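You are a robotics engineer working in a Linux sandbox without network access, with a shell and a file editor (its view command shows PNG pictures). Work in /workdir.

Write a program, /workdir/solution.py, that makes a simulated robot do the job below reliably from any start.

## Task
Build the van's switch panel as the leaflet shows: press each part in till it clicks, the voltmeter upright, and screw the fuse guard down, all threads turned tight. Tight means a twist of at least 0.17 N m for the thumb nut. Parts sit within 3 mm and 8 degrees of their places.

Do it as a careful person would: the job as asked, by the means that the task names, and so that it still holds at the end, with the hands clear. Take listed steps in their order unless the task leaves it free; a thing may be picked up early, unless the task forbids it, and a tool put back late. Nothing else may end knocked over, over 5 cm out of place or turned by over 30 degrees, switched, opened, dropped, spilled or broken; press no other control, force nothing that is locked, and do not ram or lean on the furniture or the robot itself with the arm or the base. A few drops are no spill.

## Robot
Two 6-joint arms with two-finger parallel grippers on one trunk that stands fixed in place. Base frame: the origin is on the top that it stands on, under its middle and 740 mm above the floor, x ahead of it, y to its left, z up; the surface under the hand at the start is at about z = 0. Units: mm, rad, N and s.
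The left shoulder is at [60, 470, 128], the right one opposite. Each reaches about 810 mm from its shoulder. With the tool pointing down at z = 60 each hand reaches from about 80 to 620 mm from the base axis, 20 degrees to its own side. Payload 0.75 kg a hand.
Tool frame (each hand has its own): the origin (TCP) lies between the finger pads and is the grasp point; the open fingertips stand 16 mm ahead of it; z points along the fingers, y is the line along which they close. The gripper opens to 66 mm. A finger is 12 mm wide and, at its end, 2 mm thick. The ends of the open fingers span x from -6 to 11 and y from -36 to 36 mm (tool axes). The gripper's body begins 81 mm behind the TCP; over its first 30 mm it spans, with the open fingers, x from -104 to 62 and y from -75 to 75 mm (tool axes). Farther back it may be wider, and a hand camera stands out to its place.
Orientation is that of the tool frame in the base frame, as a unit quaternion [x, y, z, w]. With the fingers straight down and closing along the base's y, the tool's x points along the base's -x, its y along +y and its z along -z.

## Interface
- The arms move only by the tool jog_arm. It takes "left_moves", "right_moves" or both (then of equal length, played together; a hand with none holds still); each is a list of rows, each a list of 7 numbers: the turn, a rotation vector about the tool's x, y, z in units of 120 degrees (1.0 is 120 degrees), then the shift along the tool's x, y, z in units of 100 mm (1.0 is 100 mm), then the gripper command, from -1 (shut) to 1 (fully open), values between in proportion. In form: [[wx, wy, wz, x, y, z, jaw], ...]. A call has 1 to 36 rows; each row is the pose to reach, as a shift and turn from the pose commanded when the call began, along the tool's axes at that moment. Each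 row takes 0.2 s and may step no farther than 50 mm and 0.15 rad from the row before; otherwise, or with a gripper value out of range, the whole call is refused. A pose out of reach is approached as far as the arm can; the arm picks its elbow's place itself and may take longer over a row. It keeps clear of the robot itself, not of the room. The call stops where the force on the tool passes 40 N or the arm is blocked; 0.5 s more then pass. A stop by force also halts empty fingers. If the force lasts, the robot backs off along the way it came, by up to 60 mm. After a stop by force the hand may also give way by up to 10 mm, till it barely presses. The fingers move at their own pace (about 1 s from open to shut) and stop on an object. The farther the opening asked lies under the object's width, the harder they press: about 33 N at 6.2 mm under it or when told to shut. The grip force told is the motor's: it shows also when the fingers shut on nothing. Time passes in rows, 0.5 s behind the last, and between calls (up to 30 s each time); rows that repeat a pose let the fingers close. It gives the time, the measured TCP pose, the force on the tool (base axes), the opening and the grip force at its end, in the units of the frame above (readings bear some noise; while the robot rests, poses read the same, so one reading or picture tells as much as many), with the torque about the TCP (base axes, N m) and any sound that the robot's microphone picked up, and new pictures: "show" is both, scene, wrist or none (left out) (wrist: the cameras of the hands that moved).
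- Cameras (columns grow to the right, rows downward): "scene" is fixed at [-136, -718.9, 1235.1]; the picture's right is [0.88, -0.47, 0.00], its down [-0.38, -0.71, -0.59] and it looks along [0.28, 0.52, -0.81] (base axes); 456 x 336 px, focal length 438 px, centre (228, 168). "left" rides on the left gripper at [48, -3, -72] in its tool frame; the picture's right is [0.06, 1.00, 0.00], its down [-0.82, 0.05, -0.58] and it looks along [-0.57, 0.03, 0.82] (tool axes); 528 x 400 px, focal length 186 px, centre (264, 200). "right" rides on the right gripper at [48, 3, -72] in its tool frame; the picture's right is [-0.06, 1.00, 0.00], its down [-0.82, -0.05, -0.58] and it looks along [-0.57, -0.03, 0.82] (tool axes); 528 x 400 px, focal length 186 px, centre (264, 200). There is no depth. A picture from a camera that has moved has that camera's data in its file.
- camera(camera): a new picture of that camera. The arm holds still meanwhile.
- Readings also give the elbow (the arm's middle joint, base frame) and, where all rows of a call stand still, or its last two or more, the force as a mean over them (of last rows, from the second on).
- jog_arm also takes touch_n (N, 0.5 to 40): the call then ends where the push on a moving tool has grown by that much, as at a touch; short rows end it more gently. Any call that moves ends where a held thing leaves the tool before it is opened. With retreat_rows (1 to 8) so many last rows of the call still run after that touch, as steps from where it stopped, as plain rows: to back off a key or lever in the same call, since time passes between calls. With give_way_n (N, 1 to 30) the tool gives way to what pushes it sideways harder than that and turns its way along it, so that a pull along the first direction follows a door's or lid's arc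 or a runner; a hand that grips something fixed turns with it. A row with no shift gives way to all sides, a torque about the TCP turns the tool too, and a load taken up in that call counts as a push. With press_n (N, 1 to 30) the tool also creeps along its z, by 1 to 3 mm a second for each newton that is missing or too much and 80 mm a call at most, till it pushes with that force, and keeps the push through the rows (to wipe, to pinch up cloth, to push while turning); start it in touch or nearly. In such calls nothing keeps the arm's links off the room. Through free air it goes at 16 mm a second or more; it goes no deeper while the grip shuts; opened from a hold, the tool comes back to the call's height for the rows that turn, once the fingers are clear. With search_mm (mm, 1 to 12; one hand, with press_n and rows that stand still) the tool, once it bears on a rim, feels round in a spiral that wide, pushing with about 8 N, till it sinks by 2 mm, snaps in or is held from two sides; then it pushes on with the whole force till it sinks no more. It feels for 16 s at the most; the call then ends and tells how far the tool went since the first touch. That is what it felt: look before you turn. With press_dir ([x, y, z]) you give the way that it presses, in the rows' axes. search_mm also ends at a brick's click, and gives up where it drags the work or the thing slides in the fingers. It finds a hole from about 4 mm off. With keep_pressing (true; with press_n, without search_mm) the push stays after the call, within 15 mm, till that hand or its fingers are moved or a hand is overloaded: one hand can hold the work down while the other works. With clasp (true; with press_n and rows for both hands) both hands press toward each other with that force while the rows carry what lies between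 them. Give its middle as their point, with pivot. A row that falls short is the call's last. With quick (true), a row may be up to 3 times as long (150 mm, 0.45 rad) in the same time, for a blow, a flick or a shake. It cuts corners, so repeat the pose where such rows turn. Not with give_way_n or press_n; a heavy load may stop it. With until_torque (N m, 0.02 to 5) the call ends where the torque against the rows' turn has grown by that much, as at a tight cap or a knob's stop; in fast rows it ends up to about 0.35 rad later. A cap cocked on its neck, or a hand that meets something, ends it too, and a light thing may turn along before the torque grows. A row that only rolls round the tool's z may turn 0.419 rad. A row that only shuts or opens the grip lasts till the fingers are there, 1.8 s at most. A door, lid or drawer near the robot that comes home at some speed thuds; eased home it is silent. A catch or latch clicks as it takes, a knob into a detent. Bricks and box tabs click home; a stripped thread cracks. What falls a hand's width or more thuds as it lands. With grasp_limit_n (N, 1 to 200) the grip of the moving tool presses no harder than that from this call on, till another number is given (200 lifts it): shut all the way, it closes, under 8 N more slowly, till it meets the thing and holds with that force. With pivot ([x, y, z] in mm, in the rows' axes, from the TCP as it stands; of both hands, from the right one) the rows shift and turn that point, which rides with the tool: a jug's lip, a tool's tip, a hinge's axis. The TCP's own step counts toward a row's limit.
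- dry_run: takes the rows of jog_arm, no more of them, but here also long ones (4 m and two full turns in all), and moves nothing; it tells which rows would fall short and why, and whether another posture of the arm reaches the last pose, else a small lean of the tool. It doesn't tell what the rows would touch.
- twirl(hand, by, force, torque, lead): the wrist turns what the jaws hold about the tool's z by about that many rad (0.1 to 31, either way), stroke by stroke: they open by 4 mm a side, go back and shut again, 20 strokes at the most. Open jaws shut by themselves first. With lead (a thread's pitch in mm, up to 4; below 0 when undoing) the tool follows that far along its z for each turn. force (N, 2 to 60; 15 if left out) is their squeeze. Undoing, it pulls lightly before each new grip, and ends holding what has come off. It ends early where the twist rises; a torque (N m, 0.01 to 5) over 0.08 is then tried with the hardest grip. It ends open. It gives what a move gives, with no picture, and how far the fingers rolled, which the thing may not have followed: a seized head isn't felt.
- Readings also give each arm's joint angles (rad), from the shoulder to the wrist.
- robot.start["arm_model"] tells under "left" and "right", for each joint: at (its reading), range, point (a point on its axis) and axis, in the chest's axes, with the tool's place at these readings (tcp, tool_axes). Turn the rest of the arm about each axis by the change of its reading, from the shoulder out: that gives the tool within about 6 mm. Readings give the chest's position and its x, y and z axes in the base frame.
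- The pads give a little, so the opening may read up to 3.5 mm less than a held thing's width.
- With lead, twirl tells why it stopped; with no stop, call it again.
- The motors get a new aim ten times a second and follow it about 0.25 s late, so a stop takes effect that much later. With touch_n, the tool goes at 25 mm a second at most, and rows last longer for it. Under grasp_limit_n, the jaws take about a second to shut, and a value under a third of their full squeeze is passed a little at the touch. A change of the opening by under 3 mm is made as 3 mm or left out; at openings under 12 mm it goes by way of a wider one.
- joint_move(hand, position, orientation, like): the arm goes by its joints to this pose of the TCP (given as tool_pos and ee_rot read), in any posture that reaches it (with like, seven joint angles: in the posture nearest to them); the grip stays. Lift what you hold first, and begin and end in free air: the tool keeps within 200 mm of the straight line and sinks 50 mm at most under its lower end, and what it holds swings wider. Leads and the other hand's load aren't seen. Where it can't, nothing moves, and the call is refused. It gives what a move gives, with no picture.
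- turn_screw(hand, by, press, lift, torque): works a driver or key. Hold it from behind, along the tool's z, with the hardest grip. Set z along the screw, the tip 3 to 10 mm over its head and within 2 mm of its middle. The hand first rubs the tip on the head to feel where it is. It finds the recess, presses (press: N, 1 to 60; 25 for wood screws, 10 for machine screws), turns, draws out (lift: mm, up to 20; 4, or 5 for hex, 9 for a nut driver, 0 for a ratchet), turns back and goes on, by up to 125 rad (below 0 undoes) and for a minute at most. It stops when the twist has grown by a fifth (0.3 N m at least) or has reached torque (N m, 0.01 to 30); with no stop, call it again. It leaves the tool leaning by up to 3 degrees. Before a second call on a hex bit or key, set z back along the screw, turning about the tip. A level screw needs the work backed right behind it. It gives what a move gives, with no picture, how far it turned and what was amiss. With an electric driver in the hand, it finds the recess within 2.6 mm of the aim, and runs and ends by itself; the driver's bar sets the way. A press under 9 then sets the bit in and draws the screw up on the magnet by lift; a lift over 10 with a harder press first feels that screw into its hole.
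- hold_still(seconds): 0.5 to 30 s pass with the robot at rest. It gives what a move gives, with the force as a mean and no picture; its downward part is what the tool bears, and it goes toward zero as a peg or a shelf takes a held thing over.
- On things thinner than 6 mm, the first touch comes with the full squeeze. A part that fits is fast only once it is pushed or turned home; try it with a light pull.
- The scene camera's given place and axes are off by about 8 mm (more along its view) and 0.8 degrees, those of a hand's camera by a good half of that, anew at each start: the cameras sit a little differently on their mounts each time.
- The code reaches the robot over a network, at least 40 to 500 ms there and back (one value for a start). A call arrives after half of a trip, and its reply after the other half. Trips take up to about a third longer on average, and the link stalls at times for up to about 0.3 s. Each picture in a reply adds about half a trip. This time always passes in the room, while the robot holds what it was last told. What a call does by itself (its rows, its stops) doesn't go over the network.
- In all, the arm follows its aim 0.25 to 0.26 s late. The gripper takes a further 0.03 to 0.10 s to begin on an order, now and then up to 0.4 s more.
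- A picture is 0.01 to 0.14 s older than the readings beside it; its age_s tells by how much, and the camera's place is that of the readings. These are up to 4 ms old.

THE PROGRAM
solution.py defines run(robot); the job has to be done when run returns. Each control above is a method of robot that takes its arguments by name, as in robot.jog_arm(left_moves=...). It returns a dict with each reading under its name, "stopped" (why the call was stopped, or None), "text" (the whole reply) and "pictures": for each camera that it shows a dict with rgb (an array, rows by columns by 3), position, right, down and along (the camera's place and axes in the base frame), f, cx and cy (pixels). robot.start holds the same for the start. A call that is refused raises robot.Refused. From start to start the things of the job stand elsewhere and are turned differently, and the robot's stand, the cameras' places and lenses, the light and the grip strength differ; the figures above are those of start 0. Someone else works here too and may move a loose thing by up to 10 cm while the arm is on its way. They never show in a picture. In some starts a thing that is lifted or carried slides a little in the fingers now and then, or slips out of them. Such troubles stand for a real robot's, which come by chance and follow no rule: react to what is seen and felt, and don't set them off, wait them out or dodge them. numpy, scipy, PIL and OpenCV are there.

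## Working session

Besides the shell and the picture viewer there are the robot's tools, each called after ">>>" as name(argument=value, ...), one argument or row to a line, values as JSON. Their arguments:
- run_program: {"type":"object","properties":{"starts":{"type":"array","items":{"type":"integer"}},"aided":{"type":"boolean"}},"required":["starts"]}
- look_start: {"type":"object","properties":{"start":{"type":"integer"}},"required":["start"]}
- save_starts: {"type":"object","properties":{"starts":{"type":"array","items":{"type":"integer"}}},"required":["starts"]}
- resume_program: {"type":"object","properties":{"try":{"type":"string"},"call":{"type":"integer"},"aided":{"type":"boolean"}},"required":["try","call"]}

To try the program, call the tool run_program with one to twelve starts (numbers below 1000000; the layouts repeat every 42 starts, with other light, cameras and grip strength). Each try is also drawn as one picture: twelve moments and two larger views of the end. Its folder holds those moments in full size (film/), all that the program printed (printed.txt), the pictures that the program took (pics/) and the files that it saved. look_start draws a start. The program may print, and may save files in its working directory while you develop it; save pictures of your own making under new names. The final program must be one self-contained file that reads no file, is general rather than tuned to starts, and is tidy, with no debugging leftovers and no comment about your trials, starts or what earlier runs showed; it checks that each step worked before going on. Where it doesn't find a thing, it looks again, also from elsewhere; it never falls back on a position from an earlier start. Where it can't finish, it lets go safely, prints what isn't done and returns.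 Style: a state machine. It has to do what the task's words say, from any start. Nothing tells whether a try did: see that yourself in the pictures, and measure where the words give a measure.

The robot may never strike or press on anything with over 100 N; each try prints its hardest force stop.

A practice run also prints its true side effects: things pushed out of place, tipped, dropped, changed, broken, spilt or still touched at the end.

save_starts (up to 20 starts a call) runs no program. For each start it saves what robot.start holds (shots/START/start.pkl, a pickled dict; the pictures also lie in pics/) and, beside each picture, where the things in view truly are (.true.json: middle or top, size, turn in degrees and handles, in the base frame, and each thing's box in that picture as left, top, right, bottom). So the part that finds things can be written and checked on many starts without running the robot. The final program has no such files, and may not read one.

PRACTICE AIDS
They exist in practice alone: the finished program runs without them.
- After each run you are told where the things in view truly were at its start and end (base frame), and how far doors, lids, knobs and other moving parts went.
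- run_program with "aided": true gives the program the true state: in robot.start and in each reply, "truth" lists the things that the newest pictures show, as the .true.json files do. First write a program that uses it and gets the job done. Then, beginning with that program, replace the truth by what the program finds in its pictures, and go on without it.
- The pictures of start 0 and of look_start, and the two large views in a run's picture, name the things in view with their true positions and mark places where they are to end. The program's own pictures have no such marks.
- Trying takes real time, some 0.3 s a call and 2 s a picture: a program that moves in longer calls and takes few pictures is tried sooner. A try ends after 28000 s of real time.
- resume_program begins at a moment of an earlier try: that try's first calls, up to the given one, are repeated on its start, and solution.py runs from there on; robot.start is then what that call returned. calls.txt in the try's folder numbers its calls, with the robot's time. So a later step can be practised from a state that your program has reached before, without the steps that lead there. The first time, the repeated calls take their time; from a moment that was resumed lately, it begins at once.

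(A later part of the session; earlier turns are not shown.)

```bash
cd /workdir && cat src/j_job.py
```

```text
# ----------------------------------------------------------------------------------------------
# The job
# ----------------------------------------------------------------------------------------------

HOVER = 6.0
SETBACKS_PER_PART, MOVES_PER_PART, SURVEYS_PER_PART = 20, 18, 8
DIAL_TOLERANCE = 4.0
STROKES, NUT_OPENING = 22, 35.0
# Twists as the wrist reads them, its own friction included: a nut has seated, it is tight, it is amply so.
SNUG, TIGHT, AMPLY_TIGHT = 0.14, 0.23, 0.3


class Job:
    """The state machine: each state is a method that does one step and gives the next state."""

    def __init__(self, robot):
        self.robot = robot
        self.sounds = []
        self.arms = [Arm(robot, name, self.sounds) for name in ("left", "right")]
        self.bench = None
        self.part = None
        self.grasp = None
        self.goal = None
        self.doubted = None
        self.insertions = self.fastenings = 0
        self.setbacks, self.moves, self.surveys = Counter(), Counter(), Counter()

    def run(self, state):
        while state is not None:
            #dev dev.state(self, state)
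            try:
                state = state()
            except Exception as trouble:
                #dev if not isinstance(trouble, Setback): log('CRASH', __import__('traceback').format_exc())
                print(f"{self.part.name if self.part else 'getting ready'}: {trouble}")
                #dev log('SETBACK', trouble)
                self.setbacks[self.part] += 1
                state = self.recover if self.setbacks[self.part] < SETBACKS_PER_PART + 6 else self.report

    # -- helpers

    def hopeless(self):
        return self.setbacks[self.part] >= SETBACKS_PER_PART or self.moves[self.part] >= MOVES_PER_PART

    def park(self, arm):
        if np.abs(arm.joints - arm.parked()).max() > 0.1:
            arm.travel(self.bench.scene(), arm.parked())

    def use(self, arm):
        """Makes an arm the working one, with the other out of its way."""
        if arm is not self.arm:
            self.park(self.arm)
        self.arm = arm

    def handiest(self, tools, opening):
        """Of some tool poses, the one that an arm takes with least effort; that arm becomes the working one."""
        scene = self.bench.scene(self.part)
        way = easiest((effort(arm, scene, tool, opening, 0) + length(difference(arm.tool, tool)[:3]) / 4 + (arm is not self.arm), arm, tool)
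                      for arm in self.arms for tool in tools)
        if way is None:
            raise Setback("no hand reaches it in its seat")
        self.use(way[1])
        return way[2]

    def look(self):
        return Look(self.arm.look(), self.bench.scene(self.part), glare=True)

    def move_to(self, tool):
        q = self.arm.posture(tool, self.arm.opening - 2)
        if q is None:
            raise Setback(f"the {self.arm.name} arm does not reach there")
        self.arm.travel(self.bench.scene(), q)

    def hold(self, grasp):
        """Notes how the part is held, or with None that the hand is empty."""
        self.grasp = grasp
        self.arm.load = np.zeros((0, 4)) if grasp is None else moved(inverse(grasp.tool), self.part.balls)

    def held_place(self):
        return self.arm.tool @ inverse(self.grasp.tool)

    def at_goal(self, height, angle=0.0):
        """The tool pose that holds the part at a height above its goal, screwed on by an angle."""
        return shift(0, 0, height) @ self.goal @ turn(2, -angle) @ self.grasp.tool

    def holding(self):
        return self.grasp is not None and self.arm.opening > 3

    def check_grip(self, look):
        """Sees how the part now lies in the hand; tells whether that is much as it was."""
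        part, expected = self.part, self.held_place()
        if not self.holding():
            raise Setback("it has left the fingers")
        place, quality = fit_in_hand(part, expected, look)
        #dev dev.fit('hand', part, place, look, quality, difference(expected, place), self.arm.opening)
        place = place if quality > FAINT_FIT else expected
        change = difference(expected, place)
        square = self.grasp.square and abs(self.arm.opening - self.grasp.width) < 2.5
        if part.kind == "fuse" and (abs(change[4]) > 2 or length(change[:3]) > 0.1):
            square = False
        self.hold(replace(self.grasp, tool=inverse(place) @ look.view.tool, square=square))
        if part.name == "voltmeter":
            dial = read_dial(part, place, [look])
            part.dial = part.dial if dial is None else dial
            #dev log('dial', dial)
        return length(change[:3]) < 0.1 and length(change[3:]) < 4

    def let_go(self):
        """Opens the fingers without a jolt and draws them back."""
        arm = self.arm
        arm.relax()
        self.part.place = self.held_place()
        arm.set_jaw(max(arm.opening, self.grasp.width) + self.grasp.room)
        self.hold(None)
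        arm.withdraw(-APPROACH * arm.tool[:3, 2])

    # -- getting ready

    def calibrate(self):
        for arm in self.arms:
            arm.reset_aim(arm.parked())
        for arm in self.arms:
            self.arm = arm
            calibrate_on_console(arm)
            arm.follow(arm.swing(arm.joints, arm.parked()))
            #dev log(arm.name, len(arm.sightings), np.degrees(arm.offsets), np.degrees(arm.mount_error[:3]), arm.mount_error[3:], arm.base)
        self.bench = Bench(np.mean([arm.base for arm in self.arms], axis=0))
        return self.survey

    def survey(self):
        """Looks over the bench: all of it at first, later until the part in turn is found."""
        bench, part, looks = self.bench, self.part, []
        if part is not None and self.surveys[part] == SURVEYS_PER_PART // 2:
            part.decoys.clear()
        for arm in sorted(self.arms, key=lambda arm: arm is not self.arm):
            self.use(arm)
            arm.set_jaw(FULL_OPENING)
            postures = survey_postures(arm, self.surveys[part])
            looks += bench.looks([arm.travel(bench.scene(), q, look=True) for q in postures])
            if part is not None:
                bench.review(looks)
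                bench.discover(looks, GOOD_FIT if self.surveys[part] == 0 else FAINT_FIT)
                if part.place is not None:
                    break
        if part is None:
            bench.discover(looks, GOOD_FIT)
        #dev dev.parts(bench)
        self.surveys[part] += 1
        return self.choose

    def choose(self):
        """Takes the next part in the leaflet's order."""
        self.part = part = next((part for part in self.bench.parts if not part.done), None)
        if part is None or self.hopeless():
            return self.finish
        if part.place is None:
            return self.survey if self.surveys[part] < SURVEYS_PER_PART else self.finish
        return self.locate

    def locate(self):
        """Looks at the part from close by, and at what lies around it."""
        bench, part, spot = self.bench, self.part, self.part.place[:3, 3]
        for arm in sorted(self.arms, key=lambda arm: -arm.side * spot[1] - 60 * (arm is self.arm)):
            postures = close_postures(arm, bench.scene(part), part, self.setbacks[part])
            if len(postures) > 1:
                break
        self.use(arm)
        arm.set_jaw(FULL_OPENING)
        looks = bench.looks([arm.travel(bench.scene(), q, look=True) for q in postures])
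        bench.review(looks, part)
        bench.confirm(part, looks, max(GOOD_FIT - 0.04 * self.surveys[part], FAINT_FIT))
        if part.place is None:
            bench.discover(looks, GOOD_FIT)
            raise Setback("it is not where it was seen")
        looks = bench.amid_others(part, looks)
        part.place, _ = fit_at_rest(part, part.place, looks)
        if part.kind == "knob":
            part.place = bore_down(part, part.place, looks)
        if part.name == "voltmeter":
            part.dial = read_dial(part, part.place, looks)
            #dev log('dial', part.dial)
        fast = part.sunk and part.kind != "guard" and (self.fastenings > 0 or "snap" in self.sounds)
        return self.fasten() if fast or self.ready_to_fasten() and self.fastenings < 2 else self.pick

    # -- handling a part

    def pick(self):
        part = self.part
        way = Planner(self.arms, self.bench, part).pick()
        self.insertions = self.fastenings = 0
        if way is None:
            raise Setback("there is no way to grip it")
        _, arm, grasp, part.place, part.dial = way
        #dev log('plan', round(way[0], 1), arm.name, 'tilt', round(grasp.tilt), 'lean', round(lean(-(part.place @ grasp.tool)[:3, 2])), grasp.square, grasp.room)
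        self.use(arm)
        arm.set_jaw(grasp.width + grasp.room)
        self.move_to(part.place @ grasp.tool @ shift(0, 0, -APPROACH))
        look = self.look()
        place, quality = fit_at_rest(part, part.place, [look])
        #dev dev.fit('pre', part, place, look, quality, place[:3, 3] - part.place[:3, 3])
        if quality < GOOD_FIT:
            # A view may show it badly: the close looks hold if they have twice found it at this spot.
            doubted, self.doubted, place = self.doubted, part.place[:3, 3], part.place
            if doubted is None or length(doubted - self.doubted) > 6:
                raise Setback("it does not lie as it did")
        part.place, tool = place, place @ grasp.tool
        part.picks.append(tool)
        arm.glide(tool @ shift(0, 0, -APPROACH + 6))
        arm.settle(tool @ shift(0, 0, -APPROACH + 6))
        arm.glide(tool, 6)
        if arm.miss(tool) < 5:
            arm.settle(tool, 1.2, 2)
        #dev log('at grasp', round(arm.miss(tool), 1), (arm.tool - tool)[:3, 3], arm.force)
        if arm.miss(tool) > 3:
            raise Setback("the fingers met something on their way")
        arm.grip()
        #dev log('closed', arm.opening, grasp.width, (arm.tool - tool)[:3, 3])
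        if not 0.66 * grasp.width < arm.opening < grasp.width + 3:
            raise Setback("the fingers did not close on it")
        self.hold(replace(grasp, tool=grasp.tool @ nudge(difference(tool, arm.tool) * (0, 1, 0, 1, 0, 1))))
        if part.started and not arm.comes_free():
            self.let_go()
            raise Setback("it is caught in its seat")
        part.place = None
        self.moves[part] += 1
        self.sounds.clear()
        arm.glide(shift(0, 0, LIFT) @ tool, 6)
        return self.decide

    def decide(self):
        """With the part in the hand: to its seat, or down again for a better grasp."""
        part, arm = self.part, self.arm
        self.check_grip(self.look())
        planner = Planner(self.arms, self.bench, part, held=True)
        to_seat = None
        if (part.name != "voltmeter" or part.dial is not None) and self.insertions < 3 and not self.hopeless():
            to_seat = planner.seat_way(arm, self.grasp, part.dial)
        way = to_seat if to_seat and to_seat[0] < 5 else easiest(filter(None, [to_seat, planner.rest_way(arm, self.grasp)]))
        way = way or planner.makeshift_rest(arm, self.grasp)
        #dev log('decide', way and round(way[0], 1), way and way[1][:3, 3], way and lean(-(way[1] @ self.grasp.tool)[:3, 2]))
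        if way is None:
            raise Setback("there is no place for it")
        self.goal = way[1]
        return self.insert if way is to_seat else self.put_down

    def put_down(self):
        part, arm = self.part, self.arm
        self.move_to(self.at_goal(20))
        if not self.check_grip(self.look()) and not self.hopeless():
            raise Setback("it has shifted in the fingers")
        arm.glide(self.at_goal(0.3), 4)
        #dev log('put', (arm.tool - self.at_goal(0))[:3, 3], arm.force)
        self.let_go()
        part.place = settled(part, part.toppled(part.place))
        return self.choose

    def insert(self):
        """Holds the part over its seat, looks at both, and brings it in."""
        part, arm = self.part, self.arm
        self.insertions += 1
        if part.kind == "nut":
            self.goal = self.goal @ turn(2, arm.spare_roll(self.at_goal(part.leeway)))
        self.move_to(self.at_goal(part.entry + HOVER + 8))
        arm.glide(self.at_goal(part.entry + HOVER), 4)
        look = self.look()
        if not self.check_grip(look) or not self.grasp.square:
            raise Setback("it has shifted in the fingers")
        seat = part.seat @ turn_deg(2, -part.dial) if part.name == "voltmeter" else self.goal
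        error = console_error(look.including(part.bodies(self.held_place())), seat[:3, 3])
        #dev log('console', error)
        self.goal = shift(*error) @ seat
        if part.kind == "nut":
            return self.screw
        if part.kind == "fuse":
            arm.push([self.at_goal(self.land() - 1)] * 8, self.goal[:3, 3], np.minimum(np.arange(2, 17, 2), 14))
            #dev log('lower', -1, (arm.tool - self.at_goal(0))[:3, 3], arm.force, arm.sounds)
        elif self.feel_in() > part.surely_in:
            raise Setback("it did not find its way in")
        if part.name == "voltmeter":
            self.set_upright()
        self.let_go()
        return self.feel_guard if part.kind == "guard" else self.inspect

    def lower(self, heights):
        """Lowers the part in line with its seat until it bears; gives the height at which it stays."""
        self.arm.glide(self.at_goal(self.part.entry + 3), 4)
        self.arm.settle(self.at_goal(self.part.entry + 3))
        return self.arm.lower(self.at_goal(0), heights)

    def land(self):
        """Sets a fuse on its clips or a nut on its thread, in steps so small that it is not forced askew."""
        return self.lower(self.part.leeway - np.arange(-1, 5.1, 1.2))

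    def feel_in(self):
        """Lowers a part that fits loosely at first, and feels for its way in if it bears too early."""
        part = self.part
        height = self.lower([part.entry - 2.5, *np.arange(part.entry - 5, part.leeway, -4), part.leeway])
        for _ in range(3 if part.kind == "guard" else 1):
            if height > part.surely_in:
                self.arm.feel_in(4, 10)
                #dev dev.reply(self.arm, difference(self.goal, self.held_place()))
                self.check_grip(self.look())
                height = (self.held_place() - self.goal)[2, 3]
        return height

    def set_upright(self):
        """Turns the voltmeter in its hole until its scale is upright."""
        for _ in range(3):
            self.check_grip(self.look())
            askew = self.part.askew(self.held_place())
            #dev log('askew', askew)
            if abs(askew) < DIAL_TOLERANCE / 2:
                break
            self.arm.glide(self.held_place() @ turn_deg(2, -askew) @ self.grasp.tool)

    def inspect(self):
        """Looks at a part that was left standing in its seat."""
        part, look = self.part, self.look()
        place, quality = fit_at_seat(part, [look])
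        #dev dev.fit('seat', part, place, look, quality, difference(part.seat, place))
        if quality < GOOD_FIT:
            return self.locate
        part.place = place
        if part.name == "voltmeter":
            part.dial = read_dial(part, place, [look])
            #dev log('dial', part.dial)
        return self.fasten() if self.ready_to_fasten() else self.locate

    def ready_to_fasten(self):
        part = self.part
        if part.name == "voltmeter" and (part.dial is None or abs(part.askew(part.place)) > DIAL_TOLERANCE):
            return False
        return part.started

    def fasten(self):
        return {"guard": self.feel_guard, "nut": self.tighten}.get(self.part.kind, self.press)

    def fingertips_on_top(self, opening):
        """The handiest tool pose that has the fingertips on the seated part's top."""
        part = self.part
        return self.handiest([part.seat @ turn_deg(2, angle) @ grasp_at(shift(0, 0, part.half[2]), 0, 0).tool
                              for angle in alike_turns(part, part.seat)], opening)

    def feel_guard(self):
        """The clear guard is hard to see, so the fingertips feel whether its middle is as low as it should be."""
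        self.fastenings += 1
        home, arm = self.fingertips_on_top(0), self.arm
        arm.open_to(0)
        self.move_to(shift(0, 0, self.part.entry + HOVER) @ home)
        arm.set_jaw(0)
        height = arm.lower(home, range(22, -9, -3), lag=4.5)
        #dev log('guard felt at', height)
        arm.relax()
        arm.withdraw((0, 0, APPROACH))
        if abs(height) > 3:
            raise Setback("it does not lie on the console")
        return self.done

    def press(self):
        """Pushes the part home with the fingertips, ever harder until it clicks.

        On a fuse the fingertips stand apart, so that they right it where it leans along its slot.
        One that did not go in at first has caught on its holder's rim, and is rocked off it.
        """
        part = self.part
        self.fastenings += 1
        top, opening = shift(0, 0, part.half[2]), 9 if part.kind == "fuse" else 0
        home = self.fingertips_on_top(opening)
        arm, leaning_by = self.arm, (part.place @ top - part.seat @ top)[:2, 3]
        height = max(carry(part.place, part.hull)[:, 2].max() - (part.seat @ top)[2, 3], part.leeway) + 3
        arm.open_to(opening)
        self.move_to(shift(*leaning_by, height + 14) @ home)
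        arm.set_jaw(opening)
        arm.glide(shift(*leaning_by, height) @ home, 5)
        arm.settle(shift(*leaning_by, height) @ home)
        force, correction = 0.0, np.zeros(2)
        while force < 45 and arm.force[2] < 26 + 4 * min(self.fastenings, 2) and height > -2:
            aside = leaning_by * max(1 - force / 12, 0)
            target = shift(*aside + correction, max(height - 2, 0)) @ home
            if part.kind == "fuse" and self.fastenings > 1 and 1.5 < height < 4.5 and 8 <= force <= 16:
                arm.push([target] * 6, arm.tips, force, np.repeat((1, -1), 3) * (3 + force / 2))
            arm.push([target] * 2, arm.tips, (max(force - 2, 0), force))
            reached = (arm.tool - home)[:3, 3]
            drift, sunk, height = reached[:2] - aside, height - reached[2], reached[2]
            #dev log('push', force, reached, aside, correction, arm.force, arm.sounds)
            if "snap" in self.sounds and height < 1.5 and sunk < 0.5 or length(drift) > 7:
                break
            correction = np.clip(correction - 0.7 * (drift - np.clip(drift, -1, 1)), -2.5, 2.5)
            if sunk < 1:
                force += 4 if arm.force[2] < 24 else 2
        arm.relax()
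        arm.withdraw((0, 0, APPROACH))
        clicked, stays_flush = "snap" in self.sounds and abs(height) < 2.5, self.fastenings > 2 and abs(height) < 1.3
        if not (clicked or stays_flush):
            raise Setback("it did not click home")
        return self.done

    def screw(self):
        """Sets the nut on its stud, gives it most of a turn, and tries whether the thread holds it."""
        arm, height = self.arm, self.land()
        arm.push([self.at_goal(height - 0.5 - angle / (2 * np.pi), angle) for angle in np.linspace(0, STROKE, 45)],
                 self.goal[:3, 3], 3)
        #dev log('turned', (self.held_place() - self.goal)[:3, 3], arm.force, arm.twist)
        height = (self.held_place() - self.goal)[2, 3]
        if arm.comes_free():
            raise Setback("the thread has not taken it")
        self.let_go()
        self.part.place = shift(0, 0, height) @ self.goal
        return self.tighten

    def regrip(self, tool):
        """Lets go of the nut, rolls the hand back and takes the nut anew."""
        arm = self.arm
        arm.relax()
        arm.set_jaw(NUT_OPENING)
        arm.roll(-arm.spare_roll(arm.tool))
        arm.glide(tool, 6)
        arm.settle(tool)
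        arm.grip()
        if abs(arm.opening - 2 * self.part.half[0]) > 4:
            raise Setback("the fingers did not close on it")

    def tighten(self):
        """Runs the nut down its stud stroke by stroke, and twists it tight once it has seated."""
        part = self.part
        self.fastenings += 1
        spot = shift(*part.place[:2, 3], part.seat[2, 3] + FINGERTIP - 1)
        tool = self.handiest([spot @ turn_deg(2, yaw) @ DOWN for yaw in range(0, 360, 45)], NUT_OPENING)
        arm, tool = self.arm, tool @ turn(2, -self.arm.spare_roll(tool))
        arm.set_jaw(NUT_OPENING)
        self.move_to(shift(0, 0, APPROACH) @ tool)
        twist, wanted = 0.0, AMPLY_TIGHT
        for _ in range(STROKES):
            self.regrip(tool)
            if twist < SNUG:
                arm.roll(STROKE, 0.2, until_torque=0.12)
                twist = SNUG if arm.reply["stopped"] else arm.twist
                #dev log('stroke', arm.reply['stopped'], round(arm.twist, 2), round(arm.joints[5], 2), (arm.tool - tool)[:3, 3], arm.force, arm.sounds)
            elif (twist := arm.wrench(wanted)) >= wanted:
                arm.set_jaw(NUT_OPENING)
                arm.withdraw((0, 0, APPROACH))
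                #dev dev.fit('tight', part, part.seat, self.look(), twist)
                return self.done
            elif twist > SNUG:
                wanted = max(wanted - 0.02, TIGHT)
        raise Setback("it has not come tight")

    def done(self):
        self.part.done, self.part.place = True, self.part.seat
        self.fastenings = 0
        self.sounds.clear()
        return self.choose

    # -- trouble and the end

    def recover(self):
        """Gets the hand clear, with the part if it still holds it and its seat does not."""
        part, arm = self.part, self.arm
        if self.bench is None:
            return self.calibrate if self.setbacks[None] < 3 else self.report
        arm.relax()
        arm.pause(1.5)
        if self.grasp is not None:
            held = replace(part, place=self.held_place())
            if not self.holding():
                part.place, part.tumbled = held.place if held.started else settled(part, held.place), True
                self.hold(None)
            elif held.sunk or held.started and not arm.comes_free():
                self.let_go()
        if not self.holding() and arm.jaw == -1 and arm.opening > 3:
            arm.set_jaw(arm.opening + FINGER_ROOM)
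        if arm.lowest(arm.joints) < FACE + 30:
            arm.withdraw((0, 0, LIFT) if self.holding() else -APPROACH * arm.tool[:3, 2])
        else:
            arm.reset_aim()
        return self.decide if self.holding() else self.choose

    def finish(self):
        for arm in self.arms:
            self.park(arm)
        return self.report

    def report(self):
        left = [part.name for part in (self.bench.parts if self.bench else kit()) if not part.done]
        print("Not done: " + ", ".join(left) if left else "The panel is built.")


def run(robot):
    job = Job(robot)
    job.run(job.calibrate)
```

```bash
cd /workdir && cat src/e_survey.py src/c_scene.py src/g_look.py
```

```text
# ----------------------------------------------------------------------------------------------
# Keeping track of the parts
# ----------------------------------------------------------------------------------------------

MAP_PITCH = 4.0
MAP = np.stack(np.meshgrid(np.arange(-290, 270, MAP_PITCH), np.arange(-590, 590, MAP_PITCH), [0.0],
                           indexing="ij"), -1)[:, :, 0]
MAP[..., 2] = floor_height(MAP + (0, 0, 100))
FAINT_FIT, GOOD_FIT = 0.12, 0.3


def paint_maps(paints, looks, height, anywhere):
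    """For each paint, the mean evidence of it at a height above each spot of the bench.

    Unless the search is to go anywhere, it leaves out the console and what is seen against unknown things.
    """
    points = MAP + (0, 0, height)
    total, count = np.zeros((len(paints), *MAP.shape[:2])), np.full(MAP.shape[:2], 0.3)
    for look in looks:
        pixels = look.view.project(points)
        seen = look.open_to(points) & (np.linalg.norm(points - look.view.camera[:3, 3], axis=-1) < 480)
        seen &= anywhere | (MAP[..., 2] < FACE) & (look.at(look.backdrop, pixels, 2) != ANY)
        total[:, seen] += look.evidence([PAINT_NAMES.index(paint) for paint in paints], pixels[seen])
        count += seen
    return total / count


def peaks(image, least, apart):
    """The map's cells at which an image has its high points, highest first."""
    tops = (image >= cv2.dilate(image, np.ones((2 * apart + 1,) * 2))) & (image > least)
    return sorted(map(tuple, np.argwhere(tops)), key=lambda cell: -image[cell])


def nearest_looks(looks, spot, count=4):
    seeing = [look for look in looks if look.open_to(spot[None], 15)[0]]
    return sorted(seeing, key=lambda look: length(look.view.camera[:3, 3] - spot))[:count]


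def find_guard(part, looks):
    """The clear guard's pose, by a search for strips of its size that stand out by its tint, and the fit's quality."""
    shown = paint_maps(["clear"], looks, 18, bool(part.picks))[0].clip(-0.8, 0.4)
    shown[abs(MAP[..., 1]) > 510] = 0
    x, y = np.meshgrid(*[np.arange(-32, 33) * MAP_PITCH] * 2, indexing="ij")
    yaws, scores = np.radians(np.arange(0, 180, 3)), []
    for yaw in yaws:
        along, across = abs(x * np.cos(yaw) + y * np.sin(yaw)), abs(y * np.cos(yaw) - x * np.sin(yaw))
        strip, around = ((along < GUARD[0] / 2 + extra) & (across < GUARD[1] / 2 + extra) for extra in (0, 12))
        scores.append(cv2.filter2D(shown, -1, strip / strip.sum() - (around & ~strip) / (around & ~strip).sum()))
    scores, yaws = np.max(scores, axis=0), yaws[np.argmax(scores, axis=0)]
    places = [shift(*MAP[cell] + (0, 0, 9)) @ turn(2, yaws[cell]) for cell in peaks(scores, 0.1, 15)[:8]]
    return max((fit_guard(part, settled(part, place), looks) for place in places), key=lambda fit: fit[1], default=(None, 0))


def lying_lowest(part, place):
    """How the guard comes to rest at a pose's spot and heading: level, or leaning on the mat's edge."""
    level = shift(*place[:2, 3], 40) @ turn(2, heading(place[:3, 0]))
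    places = settled(part, np.array([level @ turn_deg(1, pitch) @ turn_deg(0, roll)
                                     for pitch in np.arange(-5, 5.1, 0.5) for roll in range(-14, 15, 2)]))
    return places[places[:, 2, 3].argmin()]


def fit_guard(part, start, looks):
    """The guard's pose near a given one, and the fit's quality: that of its edges, its holes and its footing."""
    ends = [carry(start, (x, 0, 9)) for x in (-80, 0, 80)]
    looks = list({id(look): look for end in ends for look in nearest_looks(looks, end, 3)}.values())
    fits = [(start, 0.0)]
    for place, freedom in ((lying_lowest(part, start), 0.1), (lying_lowest(part, start), 1), (start, 1)) if looks else ():
        spreads = (0.03 * freedom, 0.03 * freedom, 0.1, 2, 10, 3 * freedom)
        for reach, reaches in ((45, (6, 4, 4, 3)), (10, (3, 2)), (3, (2, 1.5))):
            place, edges = refine(part, place, looks, reaches, spreads)
            place, holes = slide_guard(place, looks, reach)
        footing = 0.03 * max(abs(part.hover(place)) - 3, 0) * (not replace(part, place=place).started)
        fits.append((place, min(1.5 * edges, holes - 0.1) - footing))
        #dev dev.STATE['guard'] = max((fits[-1][1], round(edges, 2), round(holes, 2), round(footing, 2), len(fits)), dev.STATE['guard'] if len(fits) > 2 else (-9,))
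    return max(fits, key=lambda fit: fit[1])


class Bench:
    """The furniture, and the parts as they were last seen."""

    def __init__(self, robot_foot):
        self.fixed = furniture(robot_foot)
        self.parts = kit()

    def bodies(self, *without):
        return [body for part in self.parts if part.place is not None and part not in without for body in part.bodies()]

    def scene(self, *without):
        return Scene(self.fixed + self.bodies(*without))

    def loose(self):
        return [part for part in self.parts if not part.done and part.place is not None]

    def lost(self):
        return [part for part in self.parts if not part.done and part.place is None]

    def looks(self, views):
        return [Look(view, self.scene(*self.loose())) for view in views]

    def amid_others(self, part, looks):
        return [look.including(self.bodies(part)) for look in looks]

    def refit(self, part, looks):
        """A part's pose near where it was last seen, and the fit's quality."""
        looks, spot = self.amid_others(part, looks), part.place[:3, 3]
        if part.kind == "guard":
            fits = [fit_guard(part, part.place, looks)]
        else:
            looks = nearest_looks(looks, spot)
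            fits = [polish(part, [part.place], looks, Match(part, spot, looks, 36)), fit_near(part, spot, looks)]
        if length((part.place - part.seat)[:2, 3]) < 15:
            fits.append(fit_at_seat(part, looks))
        return max(fits, key=lambda fit: fit[1])

    def confirm(self, part, looks, least):
        """Corrects a part's pose by close looks; it is lost if they show nothing or another part there."""
        place, quality = self.refit(part, looks)
        #dev dev.fit('close', part, place, self.amid_others(part, looks), quality, place[:3, 3] - part.place[:3, 3], round(lean(place[:3, 2])))
        if quality < least:
            part.decoys.append(part.place[:3, 3])
        part.place = place if quality > least else None
        looks = self.amid_others(part, looks)
        for other in self.parts:
            if part.place is not None and not other.done and other.kind == part.kind != "nut" and other is not part:
                if judge(other, place, looks, Match(other, place[:3, 3], looks, 36))[1] > quality + 0.04:
                    #dev log('it is the', other.name)
                    part.place, other.place = other.place, place
                    return self.confirm(other, looks, least)

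    def review(self, looks, *besides):
        """Marks as lost the parts that are no longer where some looks should show them."""
        for part in self.loose():
            spot = part.place[:3, 3]
            near = [look for look in nearest_looks(self.amid_others(part, looks), spot)
                    if length(look.view.camera[:3, 3] - spot) < 280]
            if part not in besides and len(near) > 1 and part.kind != "guard":
                if Match(part, spot, near).quality(part.place) < 0.1:
                    place, quality = self.refit(part, looks)
                    #dev log('review', part.name, round(quality, 2), place[:3, 3] - spot)
                    part.place = place if quality > GOOD_FIT else None

    def discover(self, looks, least):
        """Finds lost parts among what the looks show and the known things do not explain."""
        looks, missing = [look.including(self.bodies()) for look in looks], []
        while self.lost() != missing:
            missing = self.lost()
            for kinds in (("rocker", "module"), ("nut", "knob"), ("fuse",), ("guard",)):
                wanted = [part for part in self.lost() if part.kind in kinds]
                for quality, part, place in sorted(self.candidates(wanted, looks), key=lambda fit: -fit[0]):
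                    if quality > least and part.place is None and self.unclaimed(part, place[:3, 3]):
                        #dev log('found', part.name, round(quality, 2), place[:3, 3], round(lean(place[:3, 2])))
                        part.place = place
                        for look in looks:
                            look.add(part.bodies())

    def unclaimed(self, part, spot):
        """Whether a spot is neither another part's nor one where close looks did not show this part."""
        return (all(length(other.place[:3, 3] - spot) > 9 + other.half[1] for other in self.loose())
                and sum(length(decoy - spot) < 20 for decoy in part.decoys) < 2)

    def candidates(self, parts, looks):
        """Fits of some parts at the spots that show most of their colours: (quality, part, pose)."""
        fits = []
        for colour, kind in sorted({(part.colour, part.kind) for part in parts}):
            alike = [part for part in parts if (part.colour, part.kind) == (colour, kind)]
            if kind == "guard":
                place, quality = find_guard(alike[0], looks)
                return [(quality, alike[0], place)]
            size, paints = alike[0].half[2], [colour] + ["white"] * (colour == "black" and kind == "module")
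            heights, anywhere = (4, 10) if kind == "fuse" else (size, 2 * size), any(part.picks for part in alike)
            layers = [cv2.GaussianBlur(paint_maps(paints, looks, height, anywhere).max(0).clip(0), (0, 0),
                                       size / 2 / MAP_PITCH) for height in heights]
            spots = [MAP[cell] + (0, 0, heights[np.argmax([layer[cell] for layer in layers])])
                     for cell in peaks(np.max(layers, axis=0), 0.12, 4)]
            for part in alike:
                for spot in [spot for spot in spots if self.unclaimed(part, spot)][:2 + 2 * len(alike) + 4 * anywhere]:
                    place, quality = fit_near(part, spot, nearest_looks(looks, spot))
                    fits.append((quality, part, place))
        return fits


def console_error(look, point):
    """By how much the console, near a point, lies off where the arm's readings put it."""
    view = look.view
    heights = view.camera[2, 3] + look.depth * look.rays[..., 2]
    clear = cv2.resize((heights < FACE + 1).astype(np.uint8), view.free.shape[::-1]) * view.free
    found = sight_marks(view, FACE_MARKS, view.camera, clear, 3)
    if found is None:
        return np.zeros(3)
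    camera, spread_ = found
    seen = carry(inverse(camera), point)
    slopes = camera[:3, :3] @ np.c_[np.cross(np.eye(3), seen).T, np.eye(3)]
    return np.linalg.solve(np.eye(3) + slopes @ spread_ @ slopes.T / 0.8 ** 2, carry(view.camera, seen) - point)


# ----------------------------------------------------------------------------------------------
# What is in the way
# ----------------------------------------------------------------------------------------------

SIDE_MARGIN = 1.5


def finger_balls():
    """Balls (x, y, z, radius) that cover the finger on the +y side, with y counted from its pad."""
    balls = []
    for back in (0, 3, 6, 10, 15, 21, 28, 36, 46, 58, 72, 86):
        taper = min(back, 55)
        for x in np.linspace(-2.4 - 0.36 * taper, 8.2 + 0.26 * taper, 4):
            balls += [(x, y, FINGERTIP - back, 0.07 * back) for y in (0.1 * taper, 2.2 + 0.38 * back)]
    return np.array(balls)


def body_balls():
    """Balls that cover the gripper's body, its camera and the wrist, in the tool's frame."""
    blocks = (((-24, 20), (-67, 67), (-92, -89)), ((52, 54), (0, 0), (-86, -80)),
              ((-96, -30), (-15, 15), (-122, -89)))
    balls = [(*point, 16) for block in blocks
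             for point in itertools.product(*(np.linspace(a, b, int((b - a) / 16) + 2) for a, b in block))]
    return np.unique(balls + [(0, 0, z, 55) for z in (-140, -170, -200)], axis=0)


FINGER_BALLS, BODY_BALLS = finger_balls(), body_balls()


def finger_pair(opening):
    finger = FINGER_BALLS + (0, opening / 2, 0, 0)
    return np.vstack([finger, finger * (1, -1, 1, 1)])


def moved(frame, balls):
    return np.c_[carry(frame, balls[:, :3]), balls[:, 3]]


class Scene:
    """Placed solids, to keep clear of and to see things against."""

    def __init__(self, bodies):
        self.bodies = bodies
        self.axes = np.array([place[:3, :3] for place, _ in bodies])
        self.middles = np.array([carry(place, solid.middle) for place, solid in bodies])
        self.round = np.array([isinstance(solid, Drum) for _, solid in bodies])
        self.halves = np.array([solid.half for _, solid in bodies]) + SIDE_MARGIN * (abs(self.axes[:, 2]) < 0.9)

    def gaps(self, points, chosen):
        local = abs(np.matmul(points - self.middles[chosen, None], self.axes[chosen]))
        drums = self.round[chosen]
        local[drums, :, 0], local[drums, :, 1] = np.hypot(local[drums, :, 0], local[drums, :, 1]), -1e3
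        beyond = local - self.halves[chosen, None]
        return np.sqrt((np.maximum(beyond, 0) ** 2).sum(2)) + np.minimum(beyond.max(2), 0)

    def slack(self, balls, enough=20.0):
        """The least gap between any ball and any solid, up to what is enough."""
        middle = balls[:, :3].mean(0, keepdims=True)
        extent = (np.linalg.norm(balls[:, :3] - middle, axis=1) + balls[:, 3]).max()
        near = np.flatnonzero(self.gaps(middle, np.arange(len(self.bodies)))[:, 0] < extent + enough)
        return float((self.gaps(balls[:, :3], near) - balls[:, 3]).min(initial=enough))

    def depths(self, eye, rays):
        """How far along each ray each solid begins."""
        return np.array([first_hit([solid], carry(inverse(place), eye), rays @ place[:3, :3])[1]
                         for place, solid in self.bodies])


# ----------------------------------------------------------------------------------------------
# Where to look from
# ----------------------------------------------------------------------------------------------

CALIBRATION_VIEWS = ((90, 155, 0, 0, 0), (60, 145, 60, 0, 20), (60, 145, -60, 0, -15), (60, 135, -120, 25, 0),
                     (40, 130, -90, 40, 0), (100, 135, 0, 25, 25), (130, 135, 30, -20, 0),
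                     (90, 135, 90, 0, -20), (90, 130, -30, 10, -30))


def leaning(towards, degrees, yaw):
    """The tool's axes when it points down, turned by a yaw and leant so that the hand lies to one side."""
    return turn_deg(2, towards) @ turn_deg(1, degrees) @ turn_deg(2, yaw - towards) @ DOWN


def learn_from(arm, view):
    """Finds the console anywhere in a view and adds it to the arm's sightings; tells whether that worked."""
    score, console = find_console(view)
    view.camera = inverse(console) @ view.camera
    if score < 0.4 or not arm.sight(view, 14):
        return False
    if len(arm.sightings) == 1:
        arm.base = arm.base - console[:3, 3]
    arm.calibrate()
    return True


def calibrate_on_console(arm):
    """Finds the console from above, then looks at it from many postures to learn the arm's errors."""
    arm.sightings, views = [], []
    for x, y in ((-20, 90), (-50, 40), (-20, 160)):
        views.append(arm.follow(arm.swing(arm.joints, arm.posture(shift(x, arm.side * y, 230) @ DOWN)), look=True))
        if learn_from(arm, views[-1]):
            break
    else:
        raise Setback(f"the {arm.name} camera does not find the console")
    for y, z, yaw, sideways, ahead in CALIBRATION_VIEWS:
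        q = arm.posture(shift(-15, arm.side * y, z) @ turn_deg(0, -arm.side * sideways) @ turn_deg(1, ahead)
                        @ turn_deg(2, arm.side * yaw) @ DOWN)
        if q is not None:
            views.append(arm.follow(arm.swing(arm.joints, q), look=True))
            learn_from(arm, views[-1])
    arm.sightings = []
    for view in views:
        view.camera = arm.tool_at(view.joints) @ arm.mount()
        arm.sight(view, 6)
    if len(arm.sightings) < 6 or arm.calibrate() > 2:
        raise Setback(f"the {arm.name} camera's views of the console do not agree")
    arm.find_finger_roll(views)


def survey_postures(arm, round_):
    """Postures from which the camera sees each spot on this arm's side of the bench twice or more.

    Each further round of them looks from other places.
    """
    varied = shift(35 * np.sin(2.1 * round_), 35 * np.sin(1.3 * round_), -25 * (round_ % 3)) @ turn_deg(2, 35 * np.sin(2 * round_))
    stands = ((-130, 60, 0), (-150, 260, 0), (-130, 470, 0), (-30, 330, 90), (20, 480, 0), (30, 300, 0),
              (90, 420, 0), (-10, 400, -90), (-130, 200, -90), (30, 90, 0))
    return [q for x, y, yaw in stands
            if (q := arm.posture(shift(x, arm.side * y, 190) @ varied @ turn_deg(2, arm.side * yaw) @ DOWN)) is not None]


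def close_postures(arm, scene, part, round_):
    """Three postures from which the camera sees a part between the fingers, from well spread directions.

    Each further round of them looks from other directions.
    """
    options, spot, distance = [], part.place[:3, 3], 95.0 if part.kind == "guard" else 55.0
    leans = [(0, 0)] + list(itertools.product(range(0, 360, 60), (18, 36)))
    for (towards, degrees), back in itertools.product(leans, (distance, distance + 35)):
        if len(options) > 14 and degrees != 18:
            continue
        for yaw in range(0, 360, 30):
            tool = shift(*spot) @ turn_deg(2, 23 * round_) @ leaning(towards, degrees, yaw) @ shift(10, 0, -back)
            q = arm.posture(tool)
            if q is not None and abs(q[5]) < 2.8 and arm.slack(scene, q, FULL_OPENING, 12) > 10:
                eye = (tool @ arm.mount())[:3, 3]
                low = spot + [(x, y, -3) for x in (-12, 12) for y in (-12, 12)]
                hidden = (scene.depths(eye, low - eye).min(0) < 0.88).mean()
                cost = 0.004 * degrees + 0.004 * (back - distance) + hidden + 0.02 * abs(lean(unit(eye - spot)) - 28)
                cost += 3 * max(0, q[2] - 2.15)
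                options.append((cost, unit(eye - spot), q))
    chosen = []
    while options and len(chosen) < 3:
        chosen.append(min(options, key=lambda option: option[0] + 0.02 * abs(option[2] - arm.joints).sum()
                          - min([0.7] + [length(option[1] - other[1]) for other in chosen])))
        options = [option for option in options if option is not chosen[-1]]
    return sorted((q for _, _, q in chosen), key=lambda q: q[5] * (1 if arm.joints[5] < 0 else -1))
```

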